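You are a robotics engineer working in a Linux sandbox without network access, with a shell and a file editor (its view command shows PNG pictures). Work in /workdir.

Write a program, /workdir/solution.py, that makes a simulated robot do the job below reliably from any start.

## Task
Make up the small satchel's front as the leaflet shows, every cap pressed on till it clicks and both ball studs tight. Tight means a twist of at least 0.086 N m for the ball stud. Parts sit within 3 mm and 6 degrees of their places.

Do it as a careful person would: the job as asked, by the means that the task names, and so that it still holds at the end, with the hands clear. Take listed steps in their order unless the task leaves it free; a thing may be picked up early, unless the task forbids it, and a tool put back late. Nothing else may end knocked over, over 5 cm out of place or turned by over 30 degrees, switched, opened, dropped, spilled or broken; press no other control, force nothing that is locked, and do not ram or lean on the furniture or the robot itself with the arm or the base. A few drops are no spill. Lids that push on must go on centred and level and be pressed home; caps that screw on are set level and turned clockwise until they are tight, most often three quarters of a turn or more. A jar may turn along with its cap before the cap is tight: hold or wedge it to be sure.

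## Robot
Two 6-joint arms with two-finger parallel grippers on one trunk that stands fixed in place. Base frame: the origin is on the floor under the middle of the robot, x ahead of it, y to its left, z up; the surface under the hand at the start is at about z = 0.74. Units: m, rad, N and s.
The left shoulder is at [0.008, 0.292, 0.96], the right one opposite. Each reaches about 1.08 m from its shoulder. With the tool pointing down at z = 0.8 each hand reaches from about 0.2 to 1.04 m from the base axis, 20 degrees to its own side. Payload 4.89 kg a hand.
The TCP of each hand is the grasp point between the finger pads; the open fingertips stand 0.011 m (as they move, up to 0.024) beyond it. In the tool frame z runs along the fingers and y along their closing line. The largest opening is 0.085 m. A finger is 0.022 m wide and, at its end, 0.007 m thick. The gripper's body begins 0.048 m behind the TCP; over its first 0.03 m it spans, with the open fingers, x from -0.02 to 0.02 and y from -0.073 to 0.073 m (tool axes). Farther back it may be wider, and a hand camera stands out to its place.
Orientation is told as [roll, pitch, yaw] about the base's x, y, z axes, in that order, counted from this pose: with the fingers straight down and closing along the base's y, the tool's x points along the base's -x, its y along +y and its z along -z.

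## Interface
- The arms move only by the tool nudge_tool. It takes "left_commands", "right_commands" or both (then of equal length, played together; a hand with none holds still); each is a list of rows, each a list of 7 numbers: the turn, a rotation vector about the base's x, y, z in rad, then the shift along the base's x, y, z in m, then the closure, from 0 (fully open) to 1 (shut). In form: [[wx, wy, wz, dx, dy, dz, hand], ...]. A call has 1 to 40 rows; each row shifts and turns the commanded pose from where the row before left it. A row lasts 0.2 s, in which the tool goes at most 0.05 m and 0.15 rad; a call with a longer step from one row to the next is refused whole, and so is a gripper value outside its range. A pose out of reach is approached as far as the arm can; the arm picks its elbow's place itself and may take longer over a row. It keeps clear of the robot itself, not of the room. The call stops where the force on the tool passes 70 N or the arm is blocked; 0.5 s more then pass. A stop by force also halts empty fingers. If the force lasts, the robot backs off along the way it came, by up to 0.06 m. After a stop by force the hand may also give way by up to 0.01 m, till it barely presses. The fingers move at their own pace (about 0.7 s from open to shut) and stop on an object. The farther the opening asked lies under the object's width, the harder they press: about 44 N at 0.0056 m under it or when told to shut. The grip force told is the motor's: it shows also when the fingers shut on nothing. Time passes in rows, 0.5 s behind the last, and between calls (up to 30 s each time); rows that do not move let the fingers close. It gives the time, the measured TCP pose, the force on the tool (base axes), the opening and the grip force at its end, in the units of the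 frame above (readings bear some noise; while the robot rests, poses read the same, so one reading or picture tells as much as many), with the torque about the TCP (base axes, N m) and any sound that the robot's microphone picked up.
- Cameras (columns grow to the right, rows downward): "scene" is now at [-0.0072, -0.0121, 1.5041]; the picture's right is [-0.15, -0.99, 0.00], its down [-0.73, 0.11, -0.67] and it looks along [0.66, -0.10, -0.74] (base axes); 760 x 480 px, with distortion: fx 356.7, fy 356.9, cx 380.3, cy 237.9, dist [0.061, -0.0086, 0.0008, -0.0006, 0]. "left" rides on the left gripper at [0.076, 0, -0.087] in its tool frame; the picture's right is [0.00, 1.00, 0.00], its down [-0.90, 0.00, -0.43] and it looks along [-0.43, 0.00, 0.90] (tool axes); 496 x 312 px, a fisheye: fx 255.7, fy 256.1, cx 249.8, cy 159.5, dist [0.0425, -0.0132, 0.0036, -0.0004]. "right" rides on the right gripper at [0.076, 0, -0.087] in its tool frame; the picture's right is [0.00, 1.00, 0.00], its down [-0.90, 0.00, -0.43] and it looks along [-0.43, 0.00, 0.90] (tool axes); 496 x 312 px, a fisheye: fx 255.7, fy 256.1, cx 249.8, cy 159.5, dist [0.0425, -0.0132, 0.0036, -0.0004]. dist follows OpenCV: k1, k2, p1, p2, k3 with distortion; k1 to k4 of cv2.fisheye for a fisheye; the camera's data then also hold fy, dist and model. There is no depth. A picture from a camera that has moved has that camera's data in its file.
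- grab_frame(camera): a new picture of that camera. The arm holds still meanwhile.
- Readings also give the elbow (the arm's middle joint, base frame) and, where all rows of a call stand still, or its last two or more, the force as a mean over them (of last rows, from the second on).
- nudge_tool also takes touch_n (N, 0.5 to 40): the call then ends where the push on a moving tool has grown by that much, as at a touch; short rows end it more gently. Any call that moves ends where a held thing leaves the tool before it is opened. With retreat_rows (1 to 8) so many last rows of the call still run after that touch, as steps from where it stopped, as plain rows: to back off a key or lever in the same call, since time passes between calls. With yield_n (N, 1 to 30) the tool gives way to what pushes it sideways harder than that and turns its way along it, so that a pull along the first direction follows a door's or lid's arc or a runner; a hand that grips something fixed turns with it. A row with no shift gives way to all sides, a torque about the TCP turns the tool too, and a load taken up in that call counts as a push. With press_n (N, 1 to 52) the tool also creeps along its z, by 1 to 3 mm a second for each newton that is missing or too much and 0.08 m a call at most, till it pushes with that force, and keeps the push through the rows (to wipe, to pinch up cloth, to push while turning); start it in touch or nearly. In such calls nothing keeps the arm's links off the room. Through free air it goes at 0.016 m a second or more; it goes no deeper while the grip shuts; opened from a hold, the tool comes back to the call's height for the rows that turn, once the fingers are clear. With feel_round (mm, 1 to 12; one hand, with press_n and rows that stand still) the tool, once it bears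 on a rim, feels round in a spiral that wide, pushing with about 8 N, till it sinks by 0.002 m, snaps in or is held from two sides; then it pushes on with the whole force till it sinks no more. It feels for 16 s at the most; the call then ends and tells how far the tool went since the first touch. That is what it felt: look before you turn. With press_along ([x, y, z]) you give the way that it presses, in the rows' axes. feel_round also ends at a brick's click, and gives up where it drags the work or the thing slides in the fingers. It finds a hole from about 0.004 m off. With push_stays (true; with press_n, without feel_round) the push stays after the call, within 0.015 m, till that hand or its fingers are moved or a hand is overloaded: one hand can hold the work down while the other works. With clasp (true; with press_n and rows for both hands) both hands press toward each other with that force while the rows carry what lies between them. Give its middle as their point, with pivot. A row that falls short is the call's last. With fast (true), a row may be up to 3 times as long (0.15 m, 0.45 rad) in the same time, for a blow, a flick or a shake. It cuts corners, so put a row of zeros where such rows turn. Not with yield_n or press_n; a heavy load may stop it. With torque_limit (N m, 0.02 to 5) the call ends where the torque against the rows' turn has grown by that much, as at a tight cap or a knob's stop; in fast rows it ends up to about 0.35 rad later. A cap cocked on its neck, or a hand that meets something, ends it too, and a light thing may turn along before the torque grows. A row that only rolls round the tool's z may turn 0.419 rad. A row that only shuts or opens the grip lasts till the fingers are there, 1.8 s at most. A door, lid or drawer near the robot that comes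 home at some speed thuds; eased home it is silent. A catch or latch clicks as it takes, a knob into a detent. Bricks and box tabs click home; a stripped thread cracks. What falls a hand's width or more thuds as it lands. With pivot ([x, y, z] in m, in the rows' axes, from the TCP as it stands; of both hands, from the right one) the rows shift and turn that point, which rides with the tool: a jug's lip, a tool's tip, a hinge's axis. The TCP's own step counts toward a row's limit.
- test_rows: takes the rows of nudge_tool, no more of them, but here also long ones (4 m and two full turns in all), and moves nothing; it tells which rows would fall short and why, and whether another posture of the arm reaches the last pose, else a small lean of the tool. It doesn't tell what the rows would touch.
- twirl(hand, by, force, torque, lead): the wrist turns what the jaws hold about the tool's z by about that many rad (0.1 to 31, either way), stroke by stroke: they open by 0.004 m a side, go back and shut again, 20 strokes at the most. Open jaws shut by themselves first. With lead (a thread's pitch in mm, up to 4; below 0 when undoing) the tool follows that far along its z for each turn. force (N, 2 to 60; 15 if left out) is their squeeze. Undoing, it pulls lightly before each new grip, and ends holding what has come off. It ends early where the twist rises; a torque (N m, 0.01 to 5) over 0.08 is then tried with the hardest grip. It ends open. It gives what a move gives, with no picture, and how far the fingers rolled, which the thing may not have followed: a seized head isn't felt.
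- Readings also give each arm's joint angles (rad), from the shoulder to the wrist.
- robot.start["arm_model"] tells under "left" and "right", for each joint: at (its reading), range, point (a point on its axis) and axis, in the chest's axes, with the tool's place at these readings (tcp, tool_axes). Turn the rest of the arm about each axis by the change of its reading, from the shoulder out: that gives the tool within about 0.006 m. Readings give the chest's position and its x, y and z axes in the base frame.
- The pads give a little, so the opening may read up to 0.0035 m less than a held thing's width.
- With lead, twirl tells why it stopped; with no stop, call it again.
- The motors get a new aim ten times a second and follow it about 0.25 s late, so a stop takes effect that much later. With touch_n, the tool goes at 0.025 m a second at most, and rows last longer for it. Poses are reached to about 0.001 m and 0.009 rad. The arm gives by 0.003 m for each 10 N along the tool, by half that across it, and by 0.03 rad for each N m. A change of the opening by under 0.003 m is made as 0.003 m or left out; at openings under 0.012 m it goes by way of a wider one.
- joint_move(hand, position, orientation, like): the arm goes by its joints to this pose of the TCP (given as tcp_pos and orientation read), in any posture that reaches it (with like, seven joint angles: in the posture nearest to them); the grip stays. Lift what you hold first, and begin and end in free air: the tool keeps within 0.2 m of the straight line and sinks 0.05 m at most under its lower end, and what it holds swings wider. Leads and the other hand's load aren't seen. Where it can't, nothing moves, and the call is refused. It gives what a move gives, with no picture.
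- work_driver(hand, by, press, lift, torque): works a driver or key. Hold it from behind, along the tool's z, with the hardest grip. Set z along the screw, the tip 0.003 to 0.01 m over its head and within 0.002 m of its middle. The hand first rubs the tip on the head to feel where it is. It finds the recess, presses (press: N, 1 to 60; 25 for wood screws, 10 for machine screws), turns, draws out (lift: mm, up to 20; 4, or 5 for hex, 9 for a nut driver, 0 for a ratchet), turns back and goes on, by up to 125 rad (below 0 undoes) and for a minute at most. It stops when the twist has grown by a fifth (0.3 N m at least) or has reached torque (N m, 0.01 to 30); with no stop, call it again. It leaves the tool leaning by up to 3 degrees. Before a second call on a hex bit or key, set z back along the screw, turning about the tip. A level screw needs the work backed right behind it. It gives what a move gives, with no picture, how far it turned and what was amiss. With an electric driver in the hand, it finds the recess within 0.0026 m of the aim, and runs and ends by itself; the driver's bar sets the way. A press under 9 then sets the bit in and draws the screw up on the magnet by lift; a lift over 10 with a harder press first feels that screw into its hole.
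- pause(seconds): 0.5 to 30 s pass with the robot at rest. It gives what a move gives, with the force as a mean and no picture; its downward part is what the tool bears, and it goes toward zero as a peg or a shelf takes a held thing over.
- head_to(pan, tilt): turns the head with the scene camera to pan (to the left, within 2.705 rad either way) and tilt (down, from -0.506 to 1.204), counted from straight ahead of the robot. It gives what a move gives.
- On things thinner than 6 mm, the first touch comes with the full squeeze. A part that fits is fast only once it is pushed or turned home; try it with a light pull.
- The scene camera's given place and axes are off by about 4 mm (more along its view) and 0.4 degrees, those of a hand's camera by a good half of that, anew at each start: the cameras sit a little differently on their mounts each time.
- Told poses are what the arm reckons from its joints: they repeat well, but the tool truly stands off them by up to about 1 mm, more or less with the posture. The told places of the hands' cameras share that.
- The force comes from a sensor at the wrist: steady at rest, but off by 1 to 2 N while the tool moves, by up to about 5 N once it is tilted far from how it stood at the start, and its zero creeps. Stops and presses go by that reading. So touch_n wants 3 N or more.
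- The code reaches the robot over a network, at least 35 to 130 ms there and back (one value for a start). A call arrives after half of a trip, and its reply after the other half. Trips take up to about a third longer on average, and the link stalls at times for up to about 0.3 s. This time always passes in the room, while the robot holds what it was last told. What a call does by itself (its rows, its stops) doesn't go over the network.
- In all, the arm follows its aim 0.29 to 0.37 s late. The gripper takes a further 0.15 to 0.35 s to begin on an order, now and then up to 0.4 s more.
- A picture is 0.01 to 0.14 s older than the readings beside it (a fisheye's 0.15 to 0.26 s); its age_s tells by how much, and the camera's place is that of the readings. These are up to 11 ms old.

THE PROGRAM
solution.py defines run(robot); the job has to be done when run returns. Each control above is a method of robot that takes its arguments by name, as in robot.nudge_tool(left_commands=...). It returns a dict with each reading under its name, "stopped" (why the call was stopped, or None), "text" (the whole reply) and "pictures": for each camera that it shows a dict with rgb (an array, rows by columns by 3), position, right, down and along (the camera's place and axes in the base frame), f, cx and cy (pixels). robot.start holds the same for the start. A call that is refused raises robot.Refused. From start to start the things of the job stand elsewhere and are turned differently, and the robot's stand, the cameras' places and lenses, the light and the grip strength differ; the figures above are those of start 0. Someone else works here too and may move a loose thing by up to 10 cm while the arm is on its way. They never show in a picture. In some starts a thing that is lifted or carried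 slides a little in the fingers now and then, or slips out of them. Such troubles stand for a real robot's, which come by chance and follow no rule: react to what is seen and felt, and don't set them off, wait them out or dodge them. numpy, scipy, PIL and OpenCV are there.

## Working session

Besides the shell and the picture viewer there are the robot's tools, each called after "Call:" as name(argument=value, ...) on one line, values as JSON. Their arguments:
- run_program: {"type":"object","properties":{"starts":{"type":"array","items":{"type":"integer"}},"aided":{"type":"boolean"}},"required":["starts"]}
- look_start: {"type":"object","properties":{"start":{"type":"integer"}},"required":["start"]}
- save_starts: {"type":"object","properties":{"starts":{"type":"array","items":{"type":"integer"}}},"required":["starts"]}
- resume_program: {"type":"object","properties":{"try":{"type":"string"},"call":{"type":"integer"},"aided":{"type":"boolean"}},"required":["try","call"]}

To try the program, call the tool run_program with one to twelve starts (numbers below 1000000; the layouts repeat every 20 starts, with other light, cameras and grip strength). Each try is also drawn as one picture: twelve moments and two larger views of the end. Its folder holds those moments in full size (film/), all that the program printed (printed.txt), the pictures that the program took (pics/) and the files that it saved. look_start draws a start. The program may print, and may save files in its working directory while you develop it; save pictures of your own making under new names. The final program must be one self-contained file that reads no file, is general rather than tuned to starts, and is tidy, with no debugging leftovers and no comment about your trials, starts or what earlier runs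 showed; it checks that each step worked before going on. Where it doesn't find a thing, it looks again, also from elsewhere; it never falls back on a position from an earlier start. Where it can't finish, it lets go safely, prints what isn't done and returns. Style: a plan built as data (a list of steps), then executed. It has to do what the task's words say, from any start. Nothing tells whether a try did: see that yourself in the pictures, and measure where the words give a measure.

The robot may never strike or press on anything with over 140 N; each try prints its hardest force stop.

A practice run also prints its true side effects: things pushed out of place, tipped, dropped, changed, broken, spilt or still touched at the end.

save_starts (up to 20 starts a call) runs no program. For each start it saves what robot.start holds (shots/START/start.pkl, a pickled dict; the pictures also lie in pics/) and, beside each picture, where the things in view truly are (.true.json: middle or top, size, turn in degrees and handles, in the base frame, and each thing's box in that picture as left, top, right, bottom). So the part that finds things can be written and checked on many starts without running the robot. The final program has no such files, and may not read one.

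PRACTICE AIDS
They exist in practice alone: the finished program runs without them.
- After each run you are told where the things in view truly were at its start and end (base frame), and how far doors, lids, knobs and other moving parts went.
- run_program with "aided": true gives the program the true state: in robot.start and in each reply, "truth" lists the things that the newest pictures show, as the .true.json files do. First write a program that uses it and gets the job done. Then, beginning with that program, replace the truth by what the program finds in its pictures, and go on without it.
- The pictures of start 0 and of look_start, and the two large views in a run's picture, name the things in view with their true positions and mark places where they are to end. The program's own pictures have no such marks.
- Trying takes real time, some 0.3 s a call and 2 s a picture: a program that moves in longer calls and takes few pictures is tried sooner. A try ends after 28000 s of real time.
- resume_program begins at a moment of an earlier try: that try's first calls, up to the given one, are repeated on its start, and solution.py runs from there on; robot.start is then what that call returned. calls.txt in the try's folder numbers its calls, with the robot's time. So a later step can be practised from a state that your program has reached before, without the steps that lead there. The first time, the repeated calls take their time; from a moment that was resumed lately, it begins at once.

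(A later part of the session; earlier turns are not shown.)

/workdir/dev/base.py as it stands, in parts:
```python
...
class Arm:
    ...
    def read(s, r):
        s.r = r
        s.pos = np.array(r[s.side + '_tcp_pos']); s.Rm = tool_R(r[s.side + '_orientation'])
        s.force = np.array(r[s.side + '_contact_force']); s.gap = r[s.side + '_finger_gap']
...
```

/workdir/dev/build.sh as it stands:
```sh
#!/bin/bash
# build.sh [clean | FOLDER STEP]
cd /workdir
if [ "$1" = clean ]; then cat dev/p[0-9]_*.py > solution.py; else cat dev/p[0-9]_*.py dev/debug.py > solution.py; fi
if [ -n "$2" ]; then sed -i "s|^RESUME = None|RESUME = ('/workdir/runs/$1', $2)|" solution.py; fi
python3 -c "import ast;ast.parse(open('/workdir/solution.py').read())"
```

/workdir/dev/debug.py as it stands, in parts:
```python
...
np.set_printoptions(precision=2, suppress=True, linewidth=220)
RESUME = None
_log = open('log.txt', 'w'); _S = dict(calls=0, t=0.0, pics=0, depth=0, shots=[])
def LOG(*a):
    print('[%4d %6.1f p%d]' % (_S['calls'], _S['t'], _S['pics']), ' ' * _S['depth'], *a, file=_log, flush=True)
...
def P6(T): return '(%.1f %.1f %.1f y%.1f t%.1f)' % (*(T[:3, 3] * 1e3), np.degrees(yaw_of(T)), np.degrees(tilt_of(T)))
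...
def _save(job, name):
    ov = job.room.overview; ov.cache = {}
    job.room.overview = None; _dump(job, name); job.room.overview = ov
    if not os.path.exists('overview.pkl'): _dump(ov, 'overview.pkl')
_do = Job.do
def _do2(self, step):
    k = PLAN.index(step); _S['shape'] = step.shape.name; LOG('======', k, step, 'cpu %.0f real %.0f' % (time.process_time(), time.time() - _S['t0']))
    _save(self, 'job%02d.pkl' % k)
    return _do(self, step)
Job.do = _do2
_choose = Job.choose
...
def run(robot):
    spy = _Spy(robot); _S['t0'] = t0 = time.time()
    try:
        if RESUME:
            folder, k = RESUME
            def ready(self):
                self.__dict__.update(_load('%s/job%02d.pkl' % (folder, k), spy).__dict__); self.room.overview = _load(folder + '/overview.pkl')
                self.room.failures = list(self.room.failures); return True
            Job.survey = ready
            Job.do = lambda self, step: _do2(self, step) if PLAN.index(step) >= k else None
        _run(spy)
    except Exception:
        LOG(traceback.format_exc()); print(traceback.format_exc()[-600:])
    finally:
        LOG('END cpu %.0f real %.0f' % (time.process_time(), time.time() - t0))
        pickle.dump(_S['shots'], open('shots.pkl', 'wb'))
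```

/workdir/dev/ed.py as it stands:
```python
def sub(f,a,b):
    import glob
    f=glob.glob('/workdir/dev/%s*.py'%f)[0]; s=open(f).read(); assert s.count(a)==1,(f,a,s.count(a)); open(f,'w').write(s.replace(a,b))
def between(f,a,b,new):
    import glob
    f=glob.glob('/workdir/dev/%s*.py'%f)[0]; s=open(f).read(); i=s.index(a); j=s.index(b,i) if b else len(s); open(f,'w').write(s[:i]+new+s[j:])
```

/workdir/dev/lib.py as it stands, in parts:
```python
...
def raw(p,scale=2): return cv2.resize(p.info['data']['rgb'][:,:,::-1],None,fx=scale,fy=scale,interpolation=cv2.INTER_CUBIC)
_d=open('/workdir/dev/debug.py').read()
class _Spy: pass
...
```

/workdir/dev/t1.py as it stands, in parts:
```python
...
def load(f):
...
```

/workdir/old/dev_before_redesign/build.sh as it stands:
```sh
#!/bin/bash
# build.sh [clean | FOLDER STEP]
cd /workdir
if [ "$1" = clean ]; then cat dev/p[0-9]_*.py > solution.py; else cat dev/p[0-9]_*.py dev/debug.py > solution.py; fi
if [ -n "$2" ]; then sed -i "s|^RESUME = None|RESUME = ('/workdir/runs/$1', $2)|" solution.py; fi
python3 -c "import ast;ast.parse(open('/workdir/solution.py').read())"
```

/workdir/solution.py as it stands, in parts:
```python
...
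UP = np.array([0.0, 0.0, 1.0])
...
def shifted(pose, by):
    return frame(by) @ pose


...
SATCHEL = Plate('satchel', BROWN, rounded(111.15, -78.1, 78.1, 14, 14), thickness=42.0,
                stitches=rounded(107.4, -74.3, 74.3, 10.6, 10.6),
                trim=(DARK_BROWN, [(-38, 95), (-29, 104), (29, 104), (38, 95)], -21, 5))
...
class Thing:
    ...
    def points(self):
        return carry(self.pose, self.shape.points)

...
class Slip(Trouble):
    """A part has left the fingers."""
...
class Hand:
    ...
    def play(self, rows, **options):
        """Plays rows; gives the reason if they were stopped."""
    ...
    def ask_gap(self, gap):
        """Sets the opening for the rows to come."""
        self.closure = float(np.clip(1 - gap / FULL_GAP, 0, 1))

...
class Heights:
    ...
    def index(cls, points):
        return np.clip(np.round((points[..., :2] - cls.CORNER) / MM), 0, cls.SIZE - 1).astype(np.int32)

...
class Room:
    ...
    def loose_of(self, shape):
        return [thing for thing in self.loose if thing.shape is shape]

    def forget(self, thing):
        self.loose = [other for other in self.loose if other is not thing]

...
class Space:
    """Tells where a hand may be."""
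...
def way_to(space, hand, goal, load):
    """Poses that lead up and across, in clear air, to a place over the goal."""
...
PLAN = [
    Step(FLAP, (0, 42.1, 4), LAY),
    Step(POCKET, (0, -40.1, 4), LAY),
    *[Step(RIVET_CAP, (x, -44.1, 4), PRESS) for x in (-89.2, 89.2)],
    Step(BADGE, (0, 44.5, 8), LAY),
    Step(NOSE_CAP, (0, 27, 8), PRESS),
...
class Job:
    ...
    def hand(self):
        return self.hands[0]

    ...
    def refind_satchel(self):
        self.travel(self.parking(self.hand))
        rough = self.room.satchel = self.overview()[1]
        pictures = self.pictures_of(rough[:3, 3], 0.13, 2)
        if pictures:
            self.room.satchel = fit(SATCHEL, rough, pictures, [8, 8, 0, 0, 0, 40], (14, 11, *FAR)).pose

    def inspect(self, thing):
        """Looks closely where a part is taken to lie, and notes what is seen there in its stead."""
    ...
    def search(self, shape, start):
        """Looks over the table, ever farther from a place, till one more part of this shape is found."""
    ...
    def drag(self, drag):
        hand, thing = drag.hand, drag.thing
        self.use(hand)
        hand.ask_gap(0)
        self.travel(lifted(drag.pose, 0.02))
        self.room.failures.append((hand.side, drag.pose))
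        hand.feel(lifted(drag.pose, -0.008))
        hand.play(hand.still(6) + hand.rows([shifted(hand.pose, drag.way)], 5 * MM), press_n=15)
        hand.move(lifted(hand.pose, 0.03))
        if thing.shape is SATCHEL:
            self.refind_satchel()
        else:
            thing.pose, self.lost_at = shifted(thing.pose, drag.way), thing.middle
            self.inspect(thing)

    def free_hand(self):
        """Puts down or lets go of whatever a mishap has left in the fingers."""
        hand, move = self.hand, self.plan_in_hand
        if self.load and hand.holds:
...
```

View /tmp/a.png

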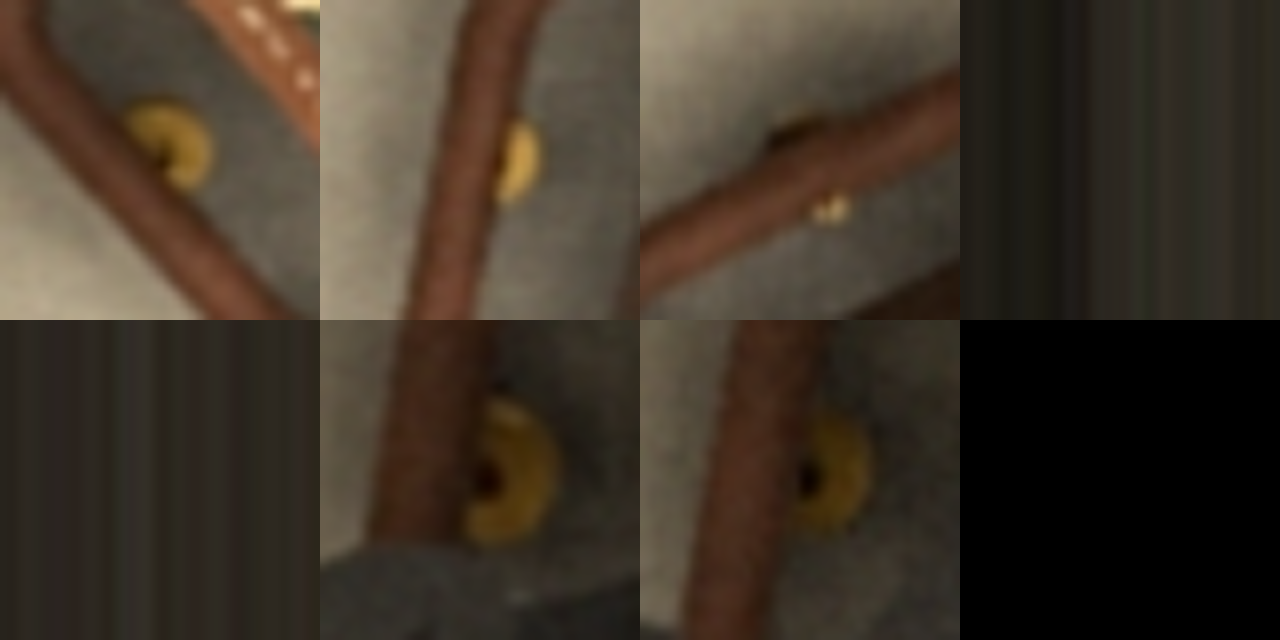

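```bash
cd /workdir; export OMP_NUM_THREADS=1 OPENBLAS_NUM_THREADS=1; grep -h END runs/019_*/log.txt; ls -l --time-style=full-iso runs/019_*/job00.pkl runs/019_*/shots.pkl | awk '{print $7,$9}'; python3 - <<'E'
exec(open('/workdir/dev/ed.py').read())
sub('p8','''        if thing.shape is SATCHEL:
            self.refind_satchel()
        else:
            thing.pose, self.lost_at = shifted(thing.pose, drag.way), thing.middle
            self.inspect(thing)
''','''        thing.pose, self.lost_at = shifted(thing.pose, drag.way), thing.middle
        if thing.shape is SATCHEL:
            self.refind_satchel()
        for part in [thing] if thing in self.room.loose else [part for part in self.room.loose if part.inspected]:
            self.inspect(part)
''')
s=open('/workdir/dev/debug.py').read()
s=s.replace("RESUME = None\n","RESUME = None\nINJECT = None\n")
s=s.replace('''    _save(self, 'job%02d.pkl' % k)
    return _do(self, step)
''','''    _save(self, 'job%02d.pkl' % k); _S['drop'] = bool(INJECT) and k in INJECT
    if not INJECT: return _do(self, step)
    try: return _do(self, step)
    except GiveUp as e:
        LOG('@@@@ GAVE UP', k, e); print('gave up', k, e); self.lost_at = self.hand.pose[:3, 3]; self.free_hand(); self.lost_at = None
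        for t in self.room.loose_of(step.shape):
            if t.inspected: self.room.forget(t)
        self.room.fitted.append((step.shape, shifted(step.seat, (0, 0, -0.03))))
_travel = Job.travel
def _travel2(self, goal):
    import sys
    if not (_S.get('drop') and self.load and sys._getframe(1).f_code.co_name == 'put_on'): return _travel(self, goal)
    _S['drop'] = False; hand = self.hand
    rows = hand.rows(way_to(Space(self.room), hand, goal, self.load.points[::3]))
    rng = np.random.default_rng(int(abs(hand.pose[0, 3]) * 1e7)); k = int(rng.uniform(0.15, 0.95) * len(rows))
    hand.ask_gap(hand.gap + 0.008); rows = (rows[:k] + [r[:6] + [hand.closure] for r in rows[k:k + 3]])
    hand.play(rows); LOG('@@@@ DROPPED', self.load.shape.name, k, P6(hand.pose))
    raise Slip('injected')
Job.travel = _travel2
''')
open('/workdir/dev/debug.py','w').write(s)
open('/workdir/dev/build.sh','a').write('''if [ -n "$INJECT" ]; then sed -i "s|^INJECT = None|INJECT = $INJECT|" solution.py; fi\n''')
E
INJECT="set(range(20))" dev/build.sh; grep -n "^INJECT" solution.py
```

```text
[ 675 1234.0 p182]  END cpu 180 real 2881
[ 344  634.8 p80]  END cpu 100 real 1623
[ 440  948.7 p97]  END cpu 118 real 2516
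[ 335  643.9 p100]  END cpu 187 real 1515
[ 756 1741.6 p183]  END cpu 141 real 4069
[ 541 1315.2 p111]  END cpu 112 real 3258
12:37:57.221956852 runs/019_start40/job00.pkl
13:21:38.633880510 runs/019_start40/shots.pkl
12:38:02.245880510 runs/019_start41/job00.pkl
13:00:37.373880510 runs/019_start41/shots.pkl
12:37:51.881498443 runs/019_start42/job00.pkl
13:15:29.997880510 runs/019_start42/shots.pkl
12:38:18.667248026 runs/019_start43/job00.pkl
12:59:57.409880510 runs/019_start43/shots.pkl
12:37:41.489251670 runs/019_start44/job00.pkl
13:41:26.653880510 runs/019_start44/shots.pkl
12:38:12.562655725 runs/019_start45/job00.pkl
13:28:57.865880510 runs/019_start45/shots.pkl
1779:INJECT = set(range(20))
```

```bash
cd /workdir; python3 - <<'E'
s=open('/workdir/dev/debug.py').read()
s=s.replace('''    try:
        if RESUME:''','''    global INJECT
    try:
        if isinstance(INJECT, list):
            m = re.search(r'start(\\d+)', os.getcwd()); n = int(m[1]) if m else int(abs(robot.start['left_tcp_pos'][0]) * 1e4)
            only, INJECT = INJECT[n % len(INJECT)]; LOG(os.getcwd(), n, only, INJECT)
            Job.do = lambda self, step: _do2(self, step) if PLAN.index(step) in only else None
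        if RESUME:''')
open('/workdir/dev/debug.py','w').write(s)
E
INJECT="[((0,1,2,3),{0,1,2,3}),((0,4,5,6),{4,5,6}),((0,1,8,16,18),{8,16,18}),((0,10,11,12),{10,11,12})]" dev/build.sh; grep -n "^INJECT" solution.py
```

```text
1779:INJECT = [((0,1,2,3),{0,1,2,3}),((0,4,5,6),{4,5,6}),((0,1,8,16,18),{8,16,18}),((0,10,11,12),{10,11,12})]
```

Call:
run_program(starts=[100,101,102,103,104,105,106,107,108,109,110,111], aided=true)

```text
start 100: the program ran to its end; ended at 626 s after 304 calls; force stops 0; side effects: none; picture: runs/021_start100/film.png
truly, at the start (base frame, m): small satchel middle [0.715, -0.137, 0.77], turned -87.0 degrees; pocket panel middle [0.569, 0.182, 0.759], turned -104.0 degrees; flap panel middle [0.656, 0.16, 0.759], turned -104.0 degrees; cat badge middle [0.756, 0.134, 0.759], turned -104.0 degrees; closing strap middle [0.632, -0.363, 0.759], turned -73.0 degrees; ring tab middle [0.777, 0.209, 0.759], turned -104.0 degrees; silver concho middle [0.703, -0.442, 0.757], turned -73.0 degrees; closing strap middle [0.647, -0.41, 0.759], turned -73.0 degrees; ring tab middle [0.739, 0.058, 0.759], turned -104.0 degrees; silver concho middle [0.716, -0.485, 0.757], turned -73.0 degrees; ball stud middle [0.73, -0.428, 0.756], turned -52.0 degrees; ball stud middle [0.759, -0.472, 0.768], turned -73.0 degrees; rivet cap middle [0.574, -0.483, 0.758], turned -73.0 degrees; rivet cap middle [0.587, -0.526, 0.758], turned -73.0 degrees; rivet cap middle [0.601, -0.569, 0.758], turned -73.0 degrees; rivet cap middle [0.617, -0.469, 0.758], turned -73.0 degrees
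truly, at the end (base frame, m): small satchel middle [0.715, -0.137, 0.77], turned -87.0 degrees; pocket panel middle [0.658, -0.14, 0.784], turned -88.0 degrees; flap panel middle [0.739, -0.135, 0.784], turned -87.0 degrees; cat badge middle [0.758, 0.136, 0.759], turned -105.0 degrees; closing strap middle [0.632, -0.363, 0.759], turned -73.0 degrees; ring tab middle [0.781, 0.211, 0.759], turned -105.0 degrees; silver concho middle [0.703, -0.442, 0.757], turned -73.0 degrees; closing strap middle [0.647, -0.41, 0.759], turned -73.0 degrees; ring tab middle [0.74, 0.061, 0.759], turned -105.0 degrees; silver concho middle [0.716, -0.485, 0.757], turned -73.0 degrees; ball stud middle [0.73, -0.428, 0.756], turned -52.0 degrees; ball stud middle [0.759, -0.472, 0.768], turned -73.0 degrees; rivet cap middle [0.65, -0.051, 0.79], turned -71.0 degrees; rivet cap middle [0.587, -0.526, 0.758], turned -73.0 degrees; rivet cap middle [0.601, -0.569, 0.758], turned -73.0 degrees; rivet cap middle [0.503, -0.079, 0.743], turned -146.0 degrees
injected; trying again
injected; trying again
the pocket panel does not go over its posts; trying again
injected; trying again
injected; trying again
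the rivet cap is not where it was; trying again

start 101: the program ran to its end; ended at 777 s after 382 calls; force stops 0; side effects: none; picture: runs/021_start101/film.png
truly, at the start (base frame, m): small satchel middle [0.658, -0.05, 0.77], turned 168.0 degrees; pocket panel middle [0.575, 0.201, 0.759], turned -81.0 degrees; flap panel middle [0.664, 0.215, 0.759], turned -81.0 degrees; cat badge middle [0.765, 0.231, 0.759], turned -81.0 degrees; closing strap middle [0.683, -0.261, 0.759], turned -70.0 degrees; ring tab middle [0.756, 0.308, 0.759], turned -81.0 degrees; silver concho middle [0.757, -0.337, 0.757], turned -70.0 degrees; closing strap middle [0.7, -0.307, 0.759], turned -70.0 degrees; ring tab middle [0.78, 0.154, 0.759], turned -81.0 degrees; silver concho middle [0.772, -0.379, 0.757], turned -70.0 degrees; ball stud middle [0.809, -0.303, 0.756], turned -3.0 degrees; ball stud middle [0.826, -0.379, 0.756], turned -4.0 degrees; rivet cap middle [0.63, -0.384, 0.758], turned -70.0 degrees; rivet cap middle [0.646, -0.426, 0.758], turned -70.0 degrees; rivet cap middle [0.661, -0.468, 0.758], turned -70.0 degrees; rivet cap middle [0.672, -0.368, 0.758], turned -70.0 degrees
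truly, at the end (base frame, m): small satchel middle [0.659, -0.05, 0.77], turned 168.0 degrees; pocket panel middle [0.575, 0.2, 0.759], turned -81.0 degrees; flap panel middle [0.655, -0.073, 0.784], turned 168.0 degrees; cat badge middle [0.654, -0.076, 0.788], turned 168.0 degrees; closing strap middle [0.683, -0.261, 0.759], turned -70.0 degrees; ring tab middle [0.756, 0.308, 0.759], turned -81.0 degrees; silver concho middle [0.757, -0.337, 0.757], turned -70.0 degrees; closing strap middle [0.7, -0.307, 0.759], turned -70.0 degrees; ring tab middle [0.78, 0.154, 0.759], turned -81.0 degrees; silver concho middle [0.772, -0.379, 0.757], turned -70.0 degrees; ball stud middle [0.809, -0.303, 0.756], turned -3.0 degrees; ball stud middle [0.826, -0.379, 0.756], turned -4.0 degrees; rivet cap middle [0.63, -0.384, 0.758], turned -70.0 degrees; rivet cap middle [0.646, -0.426, 0.758], turned -70.0 degrees; rivet cap middle [0.661, -0.468, 0.758], turned -70.0 degrees; rivet cap middle [0.672, -0.368, 0.758], turned -70.0 degrees
injected; trying again
injected; trying again
the fingers did not get round the nose cap; trying again
injected; trying again

start 102: the program ran to its end; ended at 637 s after 230 calls; force stops 0; side effects: none; picture: runs/021_start102/film.png
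truly, at the start (base frame, m): small satchel middle [0.667, -0.069, 0.77], turned 0.0 degrees; pocket panel middle [0.577, 0.181, 0.759], turned -79.0 degrees; flap panel middle [0.666, 0.198, 0.759], turned -79.0 degrees; cat badge middle [0.766, 0.219, 0.759], turned -79.0 degrees; closing strap middle [0.63, -0.241, 0.759], turned -89.0 degrees; ring tab middle [0.753, 0.296, 0.759], turned -79.0 degrees; silver concho middle [0.674, -0.337, 0.757], turned -89.0 degrees; closing strap middle [0.63, -0.29, 0.759], turned -89.0 degrees; ring tab middle [0.784, 0.143, 0.759], turned -79.0 degrees; silver concho middle [0.675, -0.382, 0.757], turned -89.0 degrees; ball stud middle [0.719, -0.337, 0.768], turned -89.0 degrees; ball stud middle [0.781, -0.397, 0.748], turned -16.0 degrees; rivet cap middle [0.539, -0.339, 0.758], turned -89.0 degrees; rivet cap middle [0.54, -0.384, 0.758], turned -89.0 degrees; rivet cap middle [0.54, -0.429, 0.758], turned -89.0 degrees; rivet cap middle [0.584, -0.338, 0.758], turned -89.0 degrees
truly, at the end (base frame, m): small satchel middle [0.666, -0.07, 0.77], turned 0.0 degrees; pocket panel middle [0.666, -0.127, 0.784], turned 0.0 degrees; flap panel middle [0.667, -0.046, 0.784], turned 0.0 degrees; cat badge middle [0.766, 0.219, 0.759], turned -79.0 degrees; closing strap middle [0.63, -0.241, 0.759], turned -89.0 degrees; ring tab middle [0.753, 0.296, 0.759], turned -79.0 degrees; silver concho middle [0.611, -0.13, 0.792], turned -10.0 degrees; closing strap middle [0.612, -0.088, 0.788], turned 0.0 degrees; ring tab middle [0.784, 0.143, 0.759], turned -79.0 degrees; silver concho middle [0.675, -0.382, 0.757], turned -89.0 degrees; ball stud middle [0.612, -0.13, 0.807], turned -97.0 degrees; ball stud middle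 [0.781, -0.397, 0.748], turned -16.0 degrees; rivet cap middle [0.539, -0.339, 0.758], turned -89.0 degrees; rivet cap middle [0.54, -0.384, 0.758], turned -89.0 degrees; rivet cap middle [0.541, -0.429, 0.758], turned -89.0 degrees; rivet cap middle [0.584, -0.338, 0.758], turned -89.0 degrees
injected; trying again
injected; trying again
injected; trying again

start 103: the program ran to its end; ended at 1572 s after 818 calls; force stops 0; side effects: none; picture: runs/021_start103/film.png
truly, at the start (base frame, m): small satchel middle [0.681, -0.038, 0.77], turned -88.0 degrees; pocket panel middle [0.528, 0.26, 0.759], turned -102.0 degrees; flap panel middle [0.616, 0.241, 0.759], turned -102.0 degrees; cat badge middle [0.716, 0.22, 0.759], turned -102.0 degrees; closing strap middle [0.62, -0.253, 0.759], turned -115.0 degrees; ring tab middle [0.734, 0.296, 0.759], turned -102.0 degrees; silver concho middle [0.619, -0.359, 0.757], turned -115.0 degrees; closing strap middle [0.599, -0.297, 0.759], turned -115.0 degrees; ring tab middle [0.702, 0.143, 0.759], turned -102.0 degrees; silver concho middle [0.6, -0.4, 0.757], turned -115.0 degrees; ball stud middle [0.659, -0.378, 0.768], turned -115.0 degrees; ball stud middle [0.641, -0.419, 0.768], turned -115.0 degrees; rivet cap middle [0.496, -0.303, 0.758], turned -115.0 degrees; rivet cap middle [0.477, -0.343, 0.758], turned -115.0 degrees; rivet cap middle [0.458, -0.384, 0.758], turned -115.0 degrees; rivet cap middle [0.537, -0.321, 0.758], turned -115.0 degrees
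truly, at the end (base frame, m): small satchel middle [0.688, -0.115, 0.77], turned -89.0 degrees; pocket panel middle [0.414, 0.257, 0.759], turned -112.0 degrees; flap panel middle [0.713, -0.114, 0.784], turned -90.0 degrees; cat badge middle [0.589, 0.187, 0.759], turned -122.0 degrees; closing strap middle [0.617, -0.258, 0.759], turned -114.0 degrees; ring tab middle [0.657, 0.122, 0.742], turned -107.0 degrees; silver concho middle [0.617, -0.364, 0.757], turned -114.0 degrees; closing strap middle [0.597, -0.302, 0.759], turned -114.0 degrees; ring tab middle [0.522, 0.142, 0.75], turned 61.0 degrees; silver concho middle [0.599, -0.405, 0.757], turned -114.0 degrees; ball stud middle [0.658, -0.383, 0.768], turned -114.0 degrees; ball stud middle [0.64, -0.424, 0.768], turned -114.0 degrees; rivet cap middle [0.494, -0.308, 0.758], turned -114.0 degrees; rivet cap middle [0.476, -0.349, 0.758], turned -114.0 degrees; rivet cap middle [0.691, -0.026, 0.789], turned -111.0 degrees; rivet cap middle [0.535, -0.327, 0.758], turned -114.0 degrees
injected; trying again
the left arm fell short of its goal; trying again
the left arm fell short of its goal; trying again
the left arm fell short of its goal; trying again
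the left arm fell short of its goal; trying again
the right arm fell short of its goal; trying again
the right arm fell short of its goal; trying again
the right arm fell short of its goal; trying again
the right arm fell short of its goal; trying again
the left arm fell short of its goal; trying again
the left arm fell short of its goal; trying again
the left arm fell short of its goal; trying again
the right arm fell short of its goal; trying again
the right arm fell short of its goal; trying again
the right arm fell short of its goal; trying again
the right arm fell short of its goal; trying again
gave up 10 could not lay the ring tab at (-89.2, 48.1) mm
the ring tab is not where it was; trying again
injected; trying again
the left arm fell short of its goal; trying again
the left arm fell short of its goal; trying again
the left arm fell short of its goal; trying again
the right arm fell short of its goal; trying again
the right arm fell short of its goal; trying again
the right arm fell short of its goal; trying again
the right arm fell short of its goal; trying again
the right arm fell short of its goal; trying again
gave up 11 no ring tab lies where a hand can take it
the rivet cap is not where it was; trying again
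injected; trying again
the right hand has no clear way; trying again
the right arm fell short of its goal; trying again
the rivet cap did not click; trying again
the right arm fell short of its goal; trying again
the right arm fell short of its goal; trying again
the rivet cap did not click; trying again
the rivet cap did not click; trying again
the right arm fell short of its goal; trying again
the rivet cap did not click; trying again
the rivet cap did not click; trying again
the rivet cap did not click; trying again
the rivet cap did not click; trying again
the rivet cap did not click; trying again
the rivet cap did not click; trying again
gave up 12 could not press the rivet cap at (-89.2, 48.1) mm

start 104: the program ran to its end; ended at 432 s after 204 calls; force stops 0; side effects: none; picture: runs/021_start104/film.png
truly, at the start (base frame, m): small satchel middle [0.633, -0.148, 0.77], turned -95.0 degrees; pocket panel middle [0.618, 0.133, 0.759], turned -95.0 degrees; flap panel middle [0.708, 0.125, 0.759], turned -95.0 degrees; cat badge middle [0.81, 0.116, 0.759], turned -95.0 degrees; closing strap middle [0.672, -0.337, 0.759], turned -104.0 degrees; ring tab middle [0.819, 0.194, 0.759], turned -95.0 degrees; silver concho middle [0.69, -0.442, 0.757], turned -104.0 degrees; closing strap middle [0.66, -0.385, 0.759], turned -104.0 degrees; ring tab middle [0.805, 0.038, 0.759], turned -95.0 degrees; silver concho middle [0.68, -0.486, 0.757], turned -104.0 degrees; ball stud middle [0.734, -0.453, 0.768], turned -104.0 degrees; ball stud middle [0.723, -0.496, 0.768], turned -104.0 degrees; rivet cap middle [0.559, -0.409, 0.758], turned -104.0 degrees; rivet cap middle [0.549, -0.453, 0.758], turned -104.0 degrees; rivet cap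 middle [0.538, -0.497, 0.758], turned -104.0 degrees; rivet cap middle [0.603, -0.42, 0.758], turned -104.0 degrees
truly, at the end (base frame, m): small satchel middle [0.634, -0.148, 0.77], turned -95.0 degrees; pocket panel middle [0.578, -0.142, 0.784], turned -95.0 degrees; flap panel middle [0.658, -0.149, 0.784], turned -95.0 degrees; cat badge middle [0.81, 0.116, 0.759], turned -95.0 degrees; closing strap middle [0.672, -0.337, 0.759], turned -104.0 degrees; ring tab middle [0.819, 0.194, 0.759], turned -95.0 degrees; silver concho middle [0.691, -0.442, 0.757], turned -104.0 degrees; closing strap middle [0.66, -0.385, 0.759], turned -104.0 degrees; ring tab middle [0.805, 0.038, 0.759], turned -95.0 degrees; silver concho middle [0.68, -0.486, 0.757], turned -104.0 degrees; ball stud middle [0.734, -0.453, 0.768], turned -104.0 degrees; ball stud middle [0.723, -0.496, 0.768], turned -104.0 degrees; rivet cap middle [0.56, -0.409, 0.758], turned -104.0 degrees; rivet cap middle [0.58, -0.054, 0.79], turned 179.0 degrees; rivet cap middle [0.538, -0.497, 0.758], turned -104.0 degrees; rivet cap middle [0.603, -0.42, 0.758], turned -104.0 degrees
injected; trying again
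injected; trying again
injected; trying again
injected; trying again
a part slipped from the right hand; trying again

start 105: the program ran to its end; ended at 394 s after 195 calls; force stops 0; side effects: none; picture: runs/021_start105/film.png
truly, at the start (base frame, m): small satchel middle [0.638, -0.036, 0.77], turned -92.0 degrees; pocket panel middle [0.593, 0.237, 0.759], turned -84.0 degrees; flap panel middle [0.682, 0.247, 0.759], turned -84.0 degrees; cat badge middle [0.784, 0.258, 0.759], turned -84.0 degrees; closing strap middle [0.691, -0.261, 0.759], turned -79.0 degrees; ring tab middle [0.778, 0.336, 0.759], turned -84.0 degrees; silver concho middle [0.752, -0.347, 0.757], turned -79.0 degrees; closing strap middle [0.7, -0.309, 0.759], turned -79.0 degrees; ring tab middle [0.795, 0.18, 0.759], turned -84.0 degrees; silver concho middle [0.761, -0.392, 0.757], turned -79.0 degrees; ball stud middle [0.795, -0.354, 0.756], turned -69.0 degrees; ball stud middle [0.805, -0.383, 0.768], turned -79.0 degrees; rivet cap middle [0.62, -0.374, 0.758], turned -79.0 degrees; rivet cap middle [0.629, -0.418, 0.758], turned -79.0 degrees; rivet cap middle [0.638, -0.462, 0.758], turned -79.0 degrees; rivet cap middle [0.664, -0.365, 0.758], turned -79.0 degrees
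truly, at the end (base frame, m): small satchel middle [0.636, -0.037, 0.77], turned -93.0 degrees; pocket panel middle [0.593, 0.237, 0.759], turned -84.0 degrees; flap panel middle [0.66, -0.038, 0.784], turned -93.0 degrees; cat badge middle [0.662, -0.038, 0.788], turned -93.0 degrees; closing strap middle [0.744, -0.283, 0.77], turned -87.0 degrees; ring tab middle [0.778, 0.336, 0.759], turned -84.0 degrees; silver concho middle [0.773, -0.355, 0.757], turned -84.0 degrees; closing strap middle [0.725, -0.314, 0.759], turned -86.0 degrees; ring tab middle [0.795, 0.18, 0.759], turned -84.0 degrees; silver concho middle [0.778, -0.4, 0.757], turned -84.0 degrees; ball stud middle [0.816, -0.365, 0.756], turned -74.0 degrees; ball stud middle [0.823, -0.395, 0.768], turned -84.0 degrees; rivet cap middle [0.639, -0.37, 0.758], turned -84.0 degrees; rivet cap middle [0.644, -0.415, 0.758], turned -83.0 degrees; rivet cap middle [0.684, -0.365, 0.758], turned -84.0 degrees; rivet cap middle [0.689, -0.41, 0.758], turned -84.0 degrees
injected; trying again
injected; trying again
injected; trying again

start 106: the program ran to its end; ended at 538 s after 199 calls; force stops 0; side effects: none; picture: runs/021_start106/film.png
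truly, at the start (base frame, m): small satchel middle [0.635, -0.145, 0.77], turned -99.0 degrees; pocket panel middle [0.561, 0.174, 0.759], turned -106.0 degrees; flap panel middle [0.647, 0.15, 0.759], turned -106.0 degrees; cat badge middle [0.746, 0.122, 0.759], turned -106.0 degrees; closing strap middle [0.543, -0.365, 0.759], turned -66.0 degrees; ring tab middle [0.769, 0.196, 0.759], turned -106.0 degrees; silver concho middle [0.622, -0.436, 0.757], turned -66.0 degrees; closing strap middle [0.563, -0.41, 0.759], turned -66.0 degrees; ring tab middle [0.727, 0.046, 0.759], turned -106.0 degrees; silver concho middle [0.64, -0.478, 0.757], turned -66.0 degrees; ball stud middle [0.663, -0.418, 0.768], turned -66.0 degrees; ball stud middle [0.7, -0.466, 0.756], turned -156.0 degrees; rivet cap middle [0.498, -0.491, 0.758], turned -66.0 degrees; rivet cap middle [0.517, -0.532, 0.758], turned -66.0 degrees; rivet cap middle [0.535, -0.573, 0.758], turned -66.0 degrees; rivet cap middle [0.54, -0.473, 0.758], turned -66.0 degrees
truly, at the end (base frame, m): small satchel middle [0.635, -0.145, 0.77], turned -99.0 degrees; pocket panel middle [0.579, -0.135, 0.784], turned -99.0 degrees; flap panel middle [0.66, -0.148, 0.784], turned -99.0 degrees; cat badge middle [0.746, 0.122, 0.759], turned -106.0 degrees; closing strap middle [0.543, -0.365, 0.759], turned -66.0 degrees; ring tab middle [0.769, 0.196, 0.759], turned -106.0 degrees; silver concho middle [0.584, -0.081, 0.792], turned 14.0 degrees; closing strap middle [0.625, -0.088, 0.788], turned -99.0 degrees; ring tab middle [0.727, 0.046, 0.759], turned -106.0 degrees; silver concho middle [0.64, -0.478, 0.757], turned -66.0 degrees; ball stud middle [0.583, -0.082, 0.807], turned -71.0 degrees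; ball stud middle [0.701, -0.469, 0.756], turned -75.0 degrees; rivet cap middle [0.535, -0.573, 0.758], turned -66.0 degrees; rivet cap middle [0.54, -0.473, 0.758], turned -66.0 degrees; eye cap middle [0.581, -0.455, 0.758], turned -66.0 degrees; duster middle [0.486, 0.417, 0.761], its own corners [[0.438, 0.513, 0.741], [0.47, 0.413, 0.741], [0.603, 0.357, 0.758], [0.423, 0.427, 0.741]], 22% lying open
injected; trying again
injected; trying again
injected; trying again

start 107: the program ran to its end; ended at 667 s after 326 calls; force stops 1, the hardest at 70 N; side effects: none; picture: runs/021_start107/film.png
truly, at the start (base frame, m): small satchel middle [0.72, -0.034, 0.77], turned -90.0 degrees; pocket panel middle [0.549, 0.247, 0.759], turned -99.0 degrees; flap panel middle [0.638, 0.232, 0.759], turned -99.0 degrees; cat badge middle [0.739, 0.216, 0.759], turned -99.0 degrees; closing strap middle [0.714, -0.258, 0.759], turned -92.0 degrees; ring tab middle [0.754, 0.292, 0.759], turned -99.0 degrees; silver concho middle [0.755, -0.356, 0.757], turned -92.0 degrees; closing strap middle [0.713, -0.307, 0.759], turned -92.0 degrees; ring tab middle [0.729, 0.138, 0.759], turned -99.0 degrees; silver concho middle [0.753, -0.401, 0.757], turned -92.0 degrees; ball stud middle [0.811, -0.347, 0.756], turned 83.0 degrees; ball stud middle [0.798, -0.402, 0.768], turned -92.0 degrees; rivet cap middle [0.62, -0.352, 0.758], turned -92.0 degrees; rivet cap middle [0.619, -0.397, 0.758], turned -92.0 degrees; rivet cap middle [0.617, -0.442, 0.758], turned -92.0 degrees; rivet cap middle [0.665, -0.353, 0.758], turned -92.0 degrees
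truly, at the end (base frame, m): small satchel middle [0.72, -0.034, 0.77], turned -90.0 degrees; pocket panel middle [0.549, 0.247, 0.759], turned -99.0 degrees; flap panel middle [0.746, -0.033, 0.784], turned -90.0 degrees; cat badge middle [0.739, 0.216, 0.759], turned -99.0 degrees; closing strap middle [0.714, -0.258, 0.759], turned -92.0 degrees; ring tab middle [0.768, 0.092, 0.752], turned -176.0 degrees; silver concho middle [0.755, -0.356, 0.757], turned -92.0 degrees; closing strap middle [0.713, -0.307, 0.759], turned -92.0 degrees; ring tab middle [0.763, -0.123, 0.788], turned -90.0 degrees; silver concho middle [0.753, -0.401, 0.757], turned -92.0 degrees; ball stud middle [0.811, -0.347, 0.756], turned 83.0 degrees; ball stud middle [0.798, -0.402, 0.768], turned -92.0 degrees; rivet cap middle [0.751, 0.055, 0.794], turned -100.0 degrees; rivet cap middle [0.619, -0.397, 0.758], turned -92.0 degrees; rivet cap middle [0.617, -0.442, 0.758], turned -92.0 degrees; rivet cap middle [0.665, -0.353, 0.758], turned -92.0 degrees
injected; trying again
the right arm fell short of its goal; trying again
the left arm fell short of its goal; trying again
the left arm fell short of its goal; trying again
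the left arm fell short of its goal; trying again
the left arm fell short of its goal; trying again
the left arm fell short of its goal; trying again
the left arm fell short of its goal; trying again
the left arm fell short of its goal; trying again
the left arm fell short of its goal; trying again
the left arm fell short of its goal; trying again
gave up 10 could not lay the ring tab at (-89.2, 48.1) mm
injected; trying again
injected; trying again
the rivet cap does not go over its posts; trying again

start 108: the program ran to its end; ended at 465 s after 218 calls; force stops 0; side effects: none; picture: runs/021_start108/film.png
truly, at the start (base frame, m): small satchel middle [0.596, -0.062, 0.77], turned -90.0 degrees; pocket panel middle [0.475, 0.202, 0.759], turned -74.0 degrees; flap panel middle [0.562, 0.228, 0.759], turned -74.0 degrees; cat badge middle [0.66, 0.256, 0.759], turned -74.0 degrees; closing strap middle [0.645, -0.243, 0.759], turned -96.0 degrees; ring tab middle [0.64, 0.332, 0.759], turned -74.0 degrees; silver concho middle [0.678, -0.344, 0.757], turned -96.0 degrees; closing strap middle [0.64, -0.292, 0.759], turned -96.0 degrees; ring tab middle [0.684, 0.182, 0.759], turned -74.0 degrees; silver concho middle [0.673, -0.389, 0.757], turned -96.0 degrees; ball stud middle [0.723, -0.349, 0.768], turned -96.0 degrees; ball stud middle [0.718, -0.394, 0.768], turned -96.0 degrees; rivet cap middle [0.544, -0.33, 0.758], turned -96.0 degrees; rivet cap middle [0.539, -0.375, 0.758], turned -96.0 degrees; rivet cap middle [0.534, -0.42, 0.758], turned -96.0 degrees; rivet cap middle [0.589, -0.335, 0.758], turned -96.0 degrees
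truly, at the end (base frame, m): small satchel middle [0.598, -0.035, 0.77], turned -90.0 degrees; pocket panel middle [0.541, -0.036, 0.784], turned -90.0 degrees; flap panel middle [0.622, -0.035, 0.784], turned -90.0 degrees; cat badge middle [0.66, 0.256, 0.759], turned -74.0 degrees; closing strap middle [0.645, -0.243, 0.759], turned -96.0 degrees; ring tab middle [0.64, 0.332, 0.759], turned -74.0 degrees; silver concho middle [0.678, -0.344, 0.757], turned -96.0 degrees; closing strap middle [0.64, -0.292, 0.759], turned -96.0 degrees; ring tab middle [0.684, 0.182, 0.759], turned -74.0 degrees; silver concho middle [0.673, -0.389, 0.757], turned -96.0 degrees; ball stud middle [0.723, -0.349, 0.768], turned -96.0 degrees; ball stud middle [0.718, -0.394, 0.768], turned -96.0 degrees; rivet cap middle [0.536, 0.053, 0.79], turned -110.0 degrees; rivet cap middle [0.523, -0.191, 0.743], turned -115.0 degrees; rivet cap middle [0.534, -0.42, 0.758], turned -96.0 degrees; rivet cap middle [0.589, -0.335, 0.758], turned -96.0 degrees
injected; trying again
injected; trying again
injected; trying again
injected; trying again
the fingers did not get round the rivet cap; trying again
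a part slipped from the right hand; trying again
gave up 3 the satchel is not to be seen

start 109: the program ran to its end; ended at 836 s after 396 calls; force stops 0; side effects: none; picture: runs/021_start109/film.png
truly, at the start (base frame, m): small satchel middle [0.673, -0.038, 0.77], turned -93.0 degrees; pocket panel middle [0.557, 0.26, 0.759], turned -97.0 degrees; flap panel middle [0.646, 0.248, 0.759], turned -97.0 degrees; cat badge middle [0.747, 0.236, 0.759], turned -97.0 degrees; closing strap middle [0.743, -0.254, 0.759], turned -90.0 degrees; ring tab middle [0.76, 0.313, 0.759], turned -97.0 degrees; silver concho middle [0.786, -0.351, 0.757], turned -90.0 degrees; closing strap middle [0.743, -0.303, 0.759], turned -90.0 degrees; ring tab middle [0.74, 0.158, 0.759], turned -97.0 degrees; silver concho middle [0.786, -0.396, 0.757], turned -90.0 degrees; ball stud middle [0.815, -0.335, 0.756], turned 117.0 degrees; ball stud middle [0.831, -0.397, 0.768], turned -90.0 degrees; rivet cap middle [0.651, -0.35, 0.758], turned -90.0 degrees; rivet cap middle [0.651, -0.395, 0.758], turned -90.0 degrees; rivet cap middle [0.65, -0.44, 0.758], turned -90.0 degrees; rivet cap middle [0.696, -0.351, 0.758], turned -90.0 degrees
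truly, at the end (base frame, m): small satchel middle [0.673, -0.038, 0.77], turned -93.0 degrees; pocket panel middle [0.539, 0.251, 0.759], turned -100.0 degrees; flap panel middle [0.697, -0.04, 0.784], turned -93.0 degrees; cat badge middle [0.691, 0.178, 0.75], turned -104.0 degrees; closing strap middle [0.743, -0.254, 0.759], turned -90.0 degrees; ring tab middle [0.743, 0.295, 0.759], turned -99.0 degrees; silver concho middle [0.786, -0.351, 0.757], turned -90.0 degrees; closing strap middle [0.743, -0.303, 0.759], turned -90.0 degrees; ring tab middle [0.716, 0.162, 0.753], turned 101.0 degrees; silver concho middle [0.786, -0.396, 0.757], turned -90.0 degrees; ball stud middle [0.812, -0.336, 0.756], turned -163.0 degrees; ball stud middle [0.831, -0.397, 0.768], turned -90.0 degrees; rivet cap middle [0.651, -0.35, 0.758], turned -90.0 degrees; rivet cap middle [0.696, -0.351, 0.758], turned -90.0 degrees; eye cap middle [0.706, -0.025, 0.794], turned -25.0 degrees; eye cap middle [0.741, -0.396, 0.758], turned -90.0 degrees
injected; trying again
the left arm fell short of its goal; trying again
the fingers did not get round the cat badge; trying again
the fingers did not get round the cat badge; trying again
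the fingers did not get round the cat badge; trying again
the fingers did not get round the cat badge; trying again
the fingers did not get round the cat badge; trying again
the fingers did not get round the cat badge; trying again
the fingers did not get round the cat badge; trying again
the fingers did not get round the cat badge; trying again
the fingers did not get round the cat badge; trying again
the fingers did not get round the cat badge; trying again
gave up 4 could not lay the cat badge at (0, 44.5) mm
injected; trying again
injected; trying again

start 110: the program ran to its end; ended at 647 s after 245 calls; force stops 0; side effects: none; picture: runs/021_start110/film.png
truly, at the start (base frame, m): small satchel middle [0.653, -0.038, 0.77], turned -91.0 degrees; pocket panel middle [0.558, 0.238, 0.759], turned -83.0 degrees; flap panel middle [0.648, 0.248, 0.759], turned -83.0 degrees; cat badge middle [0.749, 0.26, 0.759], turned -83.0 degrees; closing strap middle [0.717, -0.22, 0.759], turned -103.0 degrees; ring tab middle [0.743, 0.338, 0.759], turned -83.0 degrees; silver concho middle [0.737, -0.324, 0.757], turned -103.0 degrees; closing strap middle [0.706, -0.268, 0.759], turned -103.0 degrees; ring tab middle [0.761, 0.183, 0.759], turned -83.0 degrees; silver concho middle [0.727, -0.368, 0.757], turned -103.0 degrees; ball stud middle [0.781, -0.335, 0.768], turned -103.0 degrees; ball stud middle [0.771, -0.378, 0.768], turned -103.0 degrees; rivet cap middle [0.606, -0.294, 0.758], turned -103.0 degrees; rivet cap middle [0.596, -0.338, 0.758], turned -103.0 degrees; rivet cap middle [0.585, -0.381, 0.758], turned -103.0 degrees; rivet cap middle [0.65, -0.304, 0.758], turned -103.0 degrees
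truly, at the end (base frame, m): small satchel middle [0.653, -0.038, 0.77], turned -91.0 degrees; pocket panel middle [0.596, -0.037, 0.784], turned -91.0 degrees; flap panel middle [0.678, -0.04, 0.784], turned -91.0 degrees; cat badge middle [0.749, 0.26, 0.759], turned -83.0 degrees; closing strap middle [0.636, 0.017, 0.788], turned -91.0 degrees; ring tab middle [0.743, 0.338, 0.759], turned -83.0 degrees; silver concho middle [0.722, -0.296, 0.75], turned 154.0 degrees; closing strap middle [0.706, -0.268, 0.759], turned -103.0 degrees; ring tab middle [0.761, 0.183, 0.759], turned -83.0 degrees; silver concho middle [0.594, 0.017, 0.792], turned -105.0 degrees; ball stud middle [0.593, 0.017, 0.807], turned -168.0 degrees; ball stud middle [0.768, -0.357, 0.756], turned -170.0 degrees; rivet cap middle [0.606, -0.294, 0.758], turned -103.0 degrees; rivet cap middle [0.596, -0.338, 0.758], turned -103.0 degrees; rivet cap middle [0.585, -0.381, 0.758], turned -103.0 degrees; rivet cap middle [0.65, -0.304, 0.758], turned -103.0 degrees
injected; trying again
injected; trying again
injected; trying again

start 111: the program ran to its end; ended at 393 s after 197 calls; force stops 0; side effects: none; picture: runs/021_start111/film.png
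truly, at the start (base frame, m): small satchel middle [0.743, -0.048, 0.77], turned -96.0 degrees; pocket panel middle [0.651, 0.221, 0.759], turned -88.0 degrees; flap panel middle [0.741, 0.225, 0.759], turned -88.0 degrees; cat badge middle [0.844, 0.229, 0.759], turned -88.0 degrees; closing strap middle [0.692, -0.269, 0.759], turned -70.0 degrees; ring tab middle [0.843, 0.307, 0.759], turned -88.0 degrees; silver concho middle [0.765, -0.345, 0.757], turned -70.0 degrees; closing strap middle [0.708, -0.315, 0.759], turned -70.0 degrees; ring tab middle [0.849, 0.151, 0.759], turned -88.0 degrees; silver concho middle [0.78, -0.388, 0.757], turned -70.0 degrees; ball stud middle [0.824, -0.337, 0.756], turned -171.0 degrees; ball stud middle [0.841, -0.368, 0.756], turned 65.0 degrees; rivet cap middle [0.638, -0.391, 0.758], turned -70.0 degrees; rivet cap middle [0.653, -0.433, 0.758], turned -70.0 degrees; rivet cap middle [0.668, -0.475, 0.758], turned -70.0 degrees; rivet cap middle [0.681, -0.376, 0.758], turned -70.0 degrees
truly, at the end (base frame, m): small satchel middle [0.743, -0.048, 0.77], turned -96.0 degrees; pocket panel middle [0.651, 0.221, 0.759], turned -88.0 degrees; flap panel middle [0.768, -0.05, 0.784], turned -96.0 degrees; cat badge middle [0.844, 0.229, 0.759], turned -88.0 degrees; closing strap middle [0.692, -0.269, 0.759], turned -70.0 degrees; ring tab middle [0.776, -0.141, 0.788], turned -97.0 degrees; silver concho middle [0.765, -0.345, 0.757], turned -70.0 degrees; closing strap middle [0.708, -0.315, 0.759], turned -70.0 degrees; ring tab middle [0.796, 0.035, 0.788], turned -97.0 degrees; silver concho middle [0.78, -0.388, 0.757], turned -70.0 degrees; ball stud middle [0.824, -0.337, 0.756], turned -171.0 degrees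; ball stud middle [0.841, -0.368, 0.756], turned 65.0 degrees; rivet cap middle [0.653, -0.433, 0.758], turned -70.0 degrees; rivet cap middle [0.668, -0.475, 0.758], turned -70.0 degrees; rivet cap middle [0.681, -0.376, 0.758], turned -70.0 degrees; rivet cap middle [0.696, -0.418, 0.758], turned -70.0 degrees
a part slipped from the left hand; trying again
injected; trying again
the left hand has no clear way; trying again
the ring tab is not where it was; trying again
injected; trying again
```

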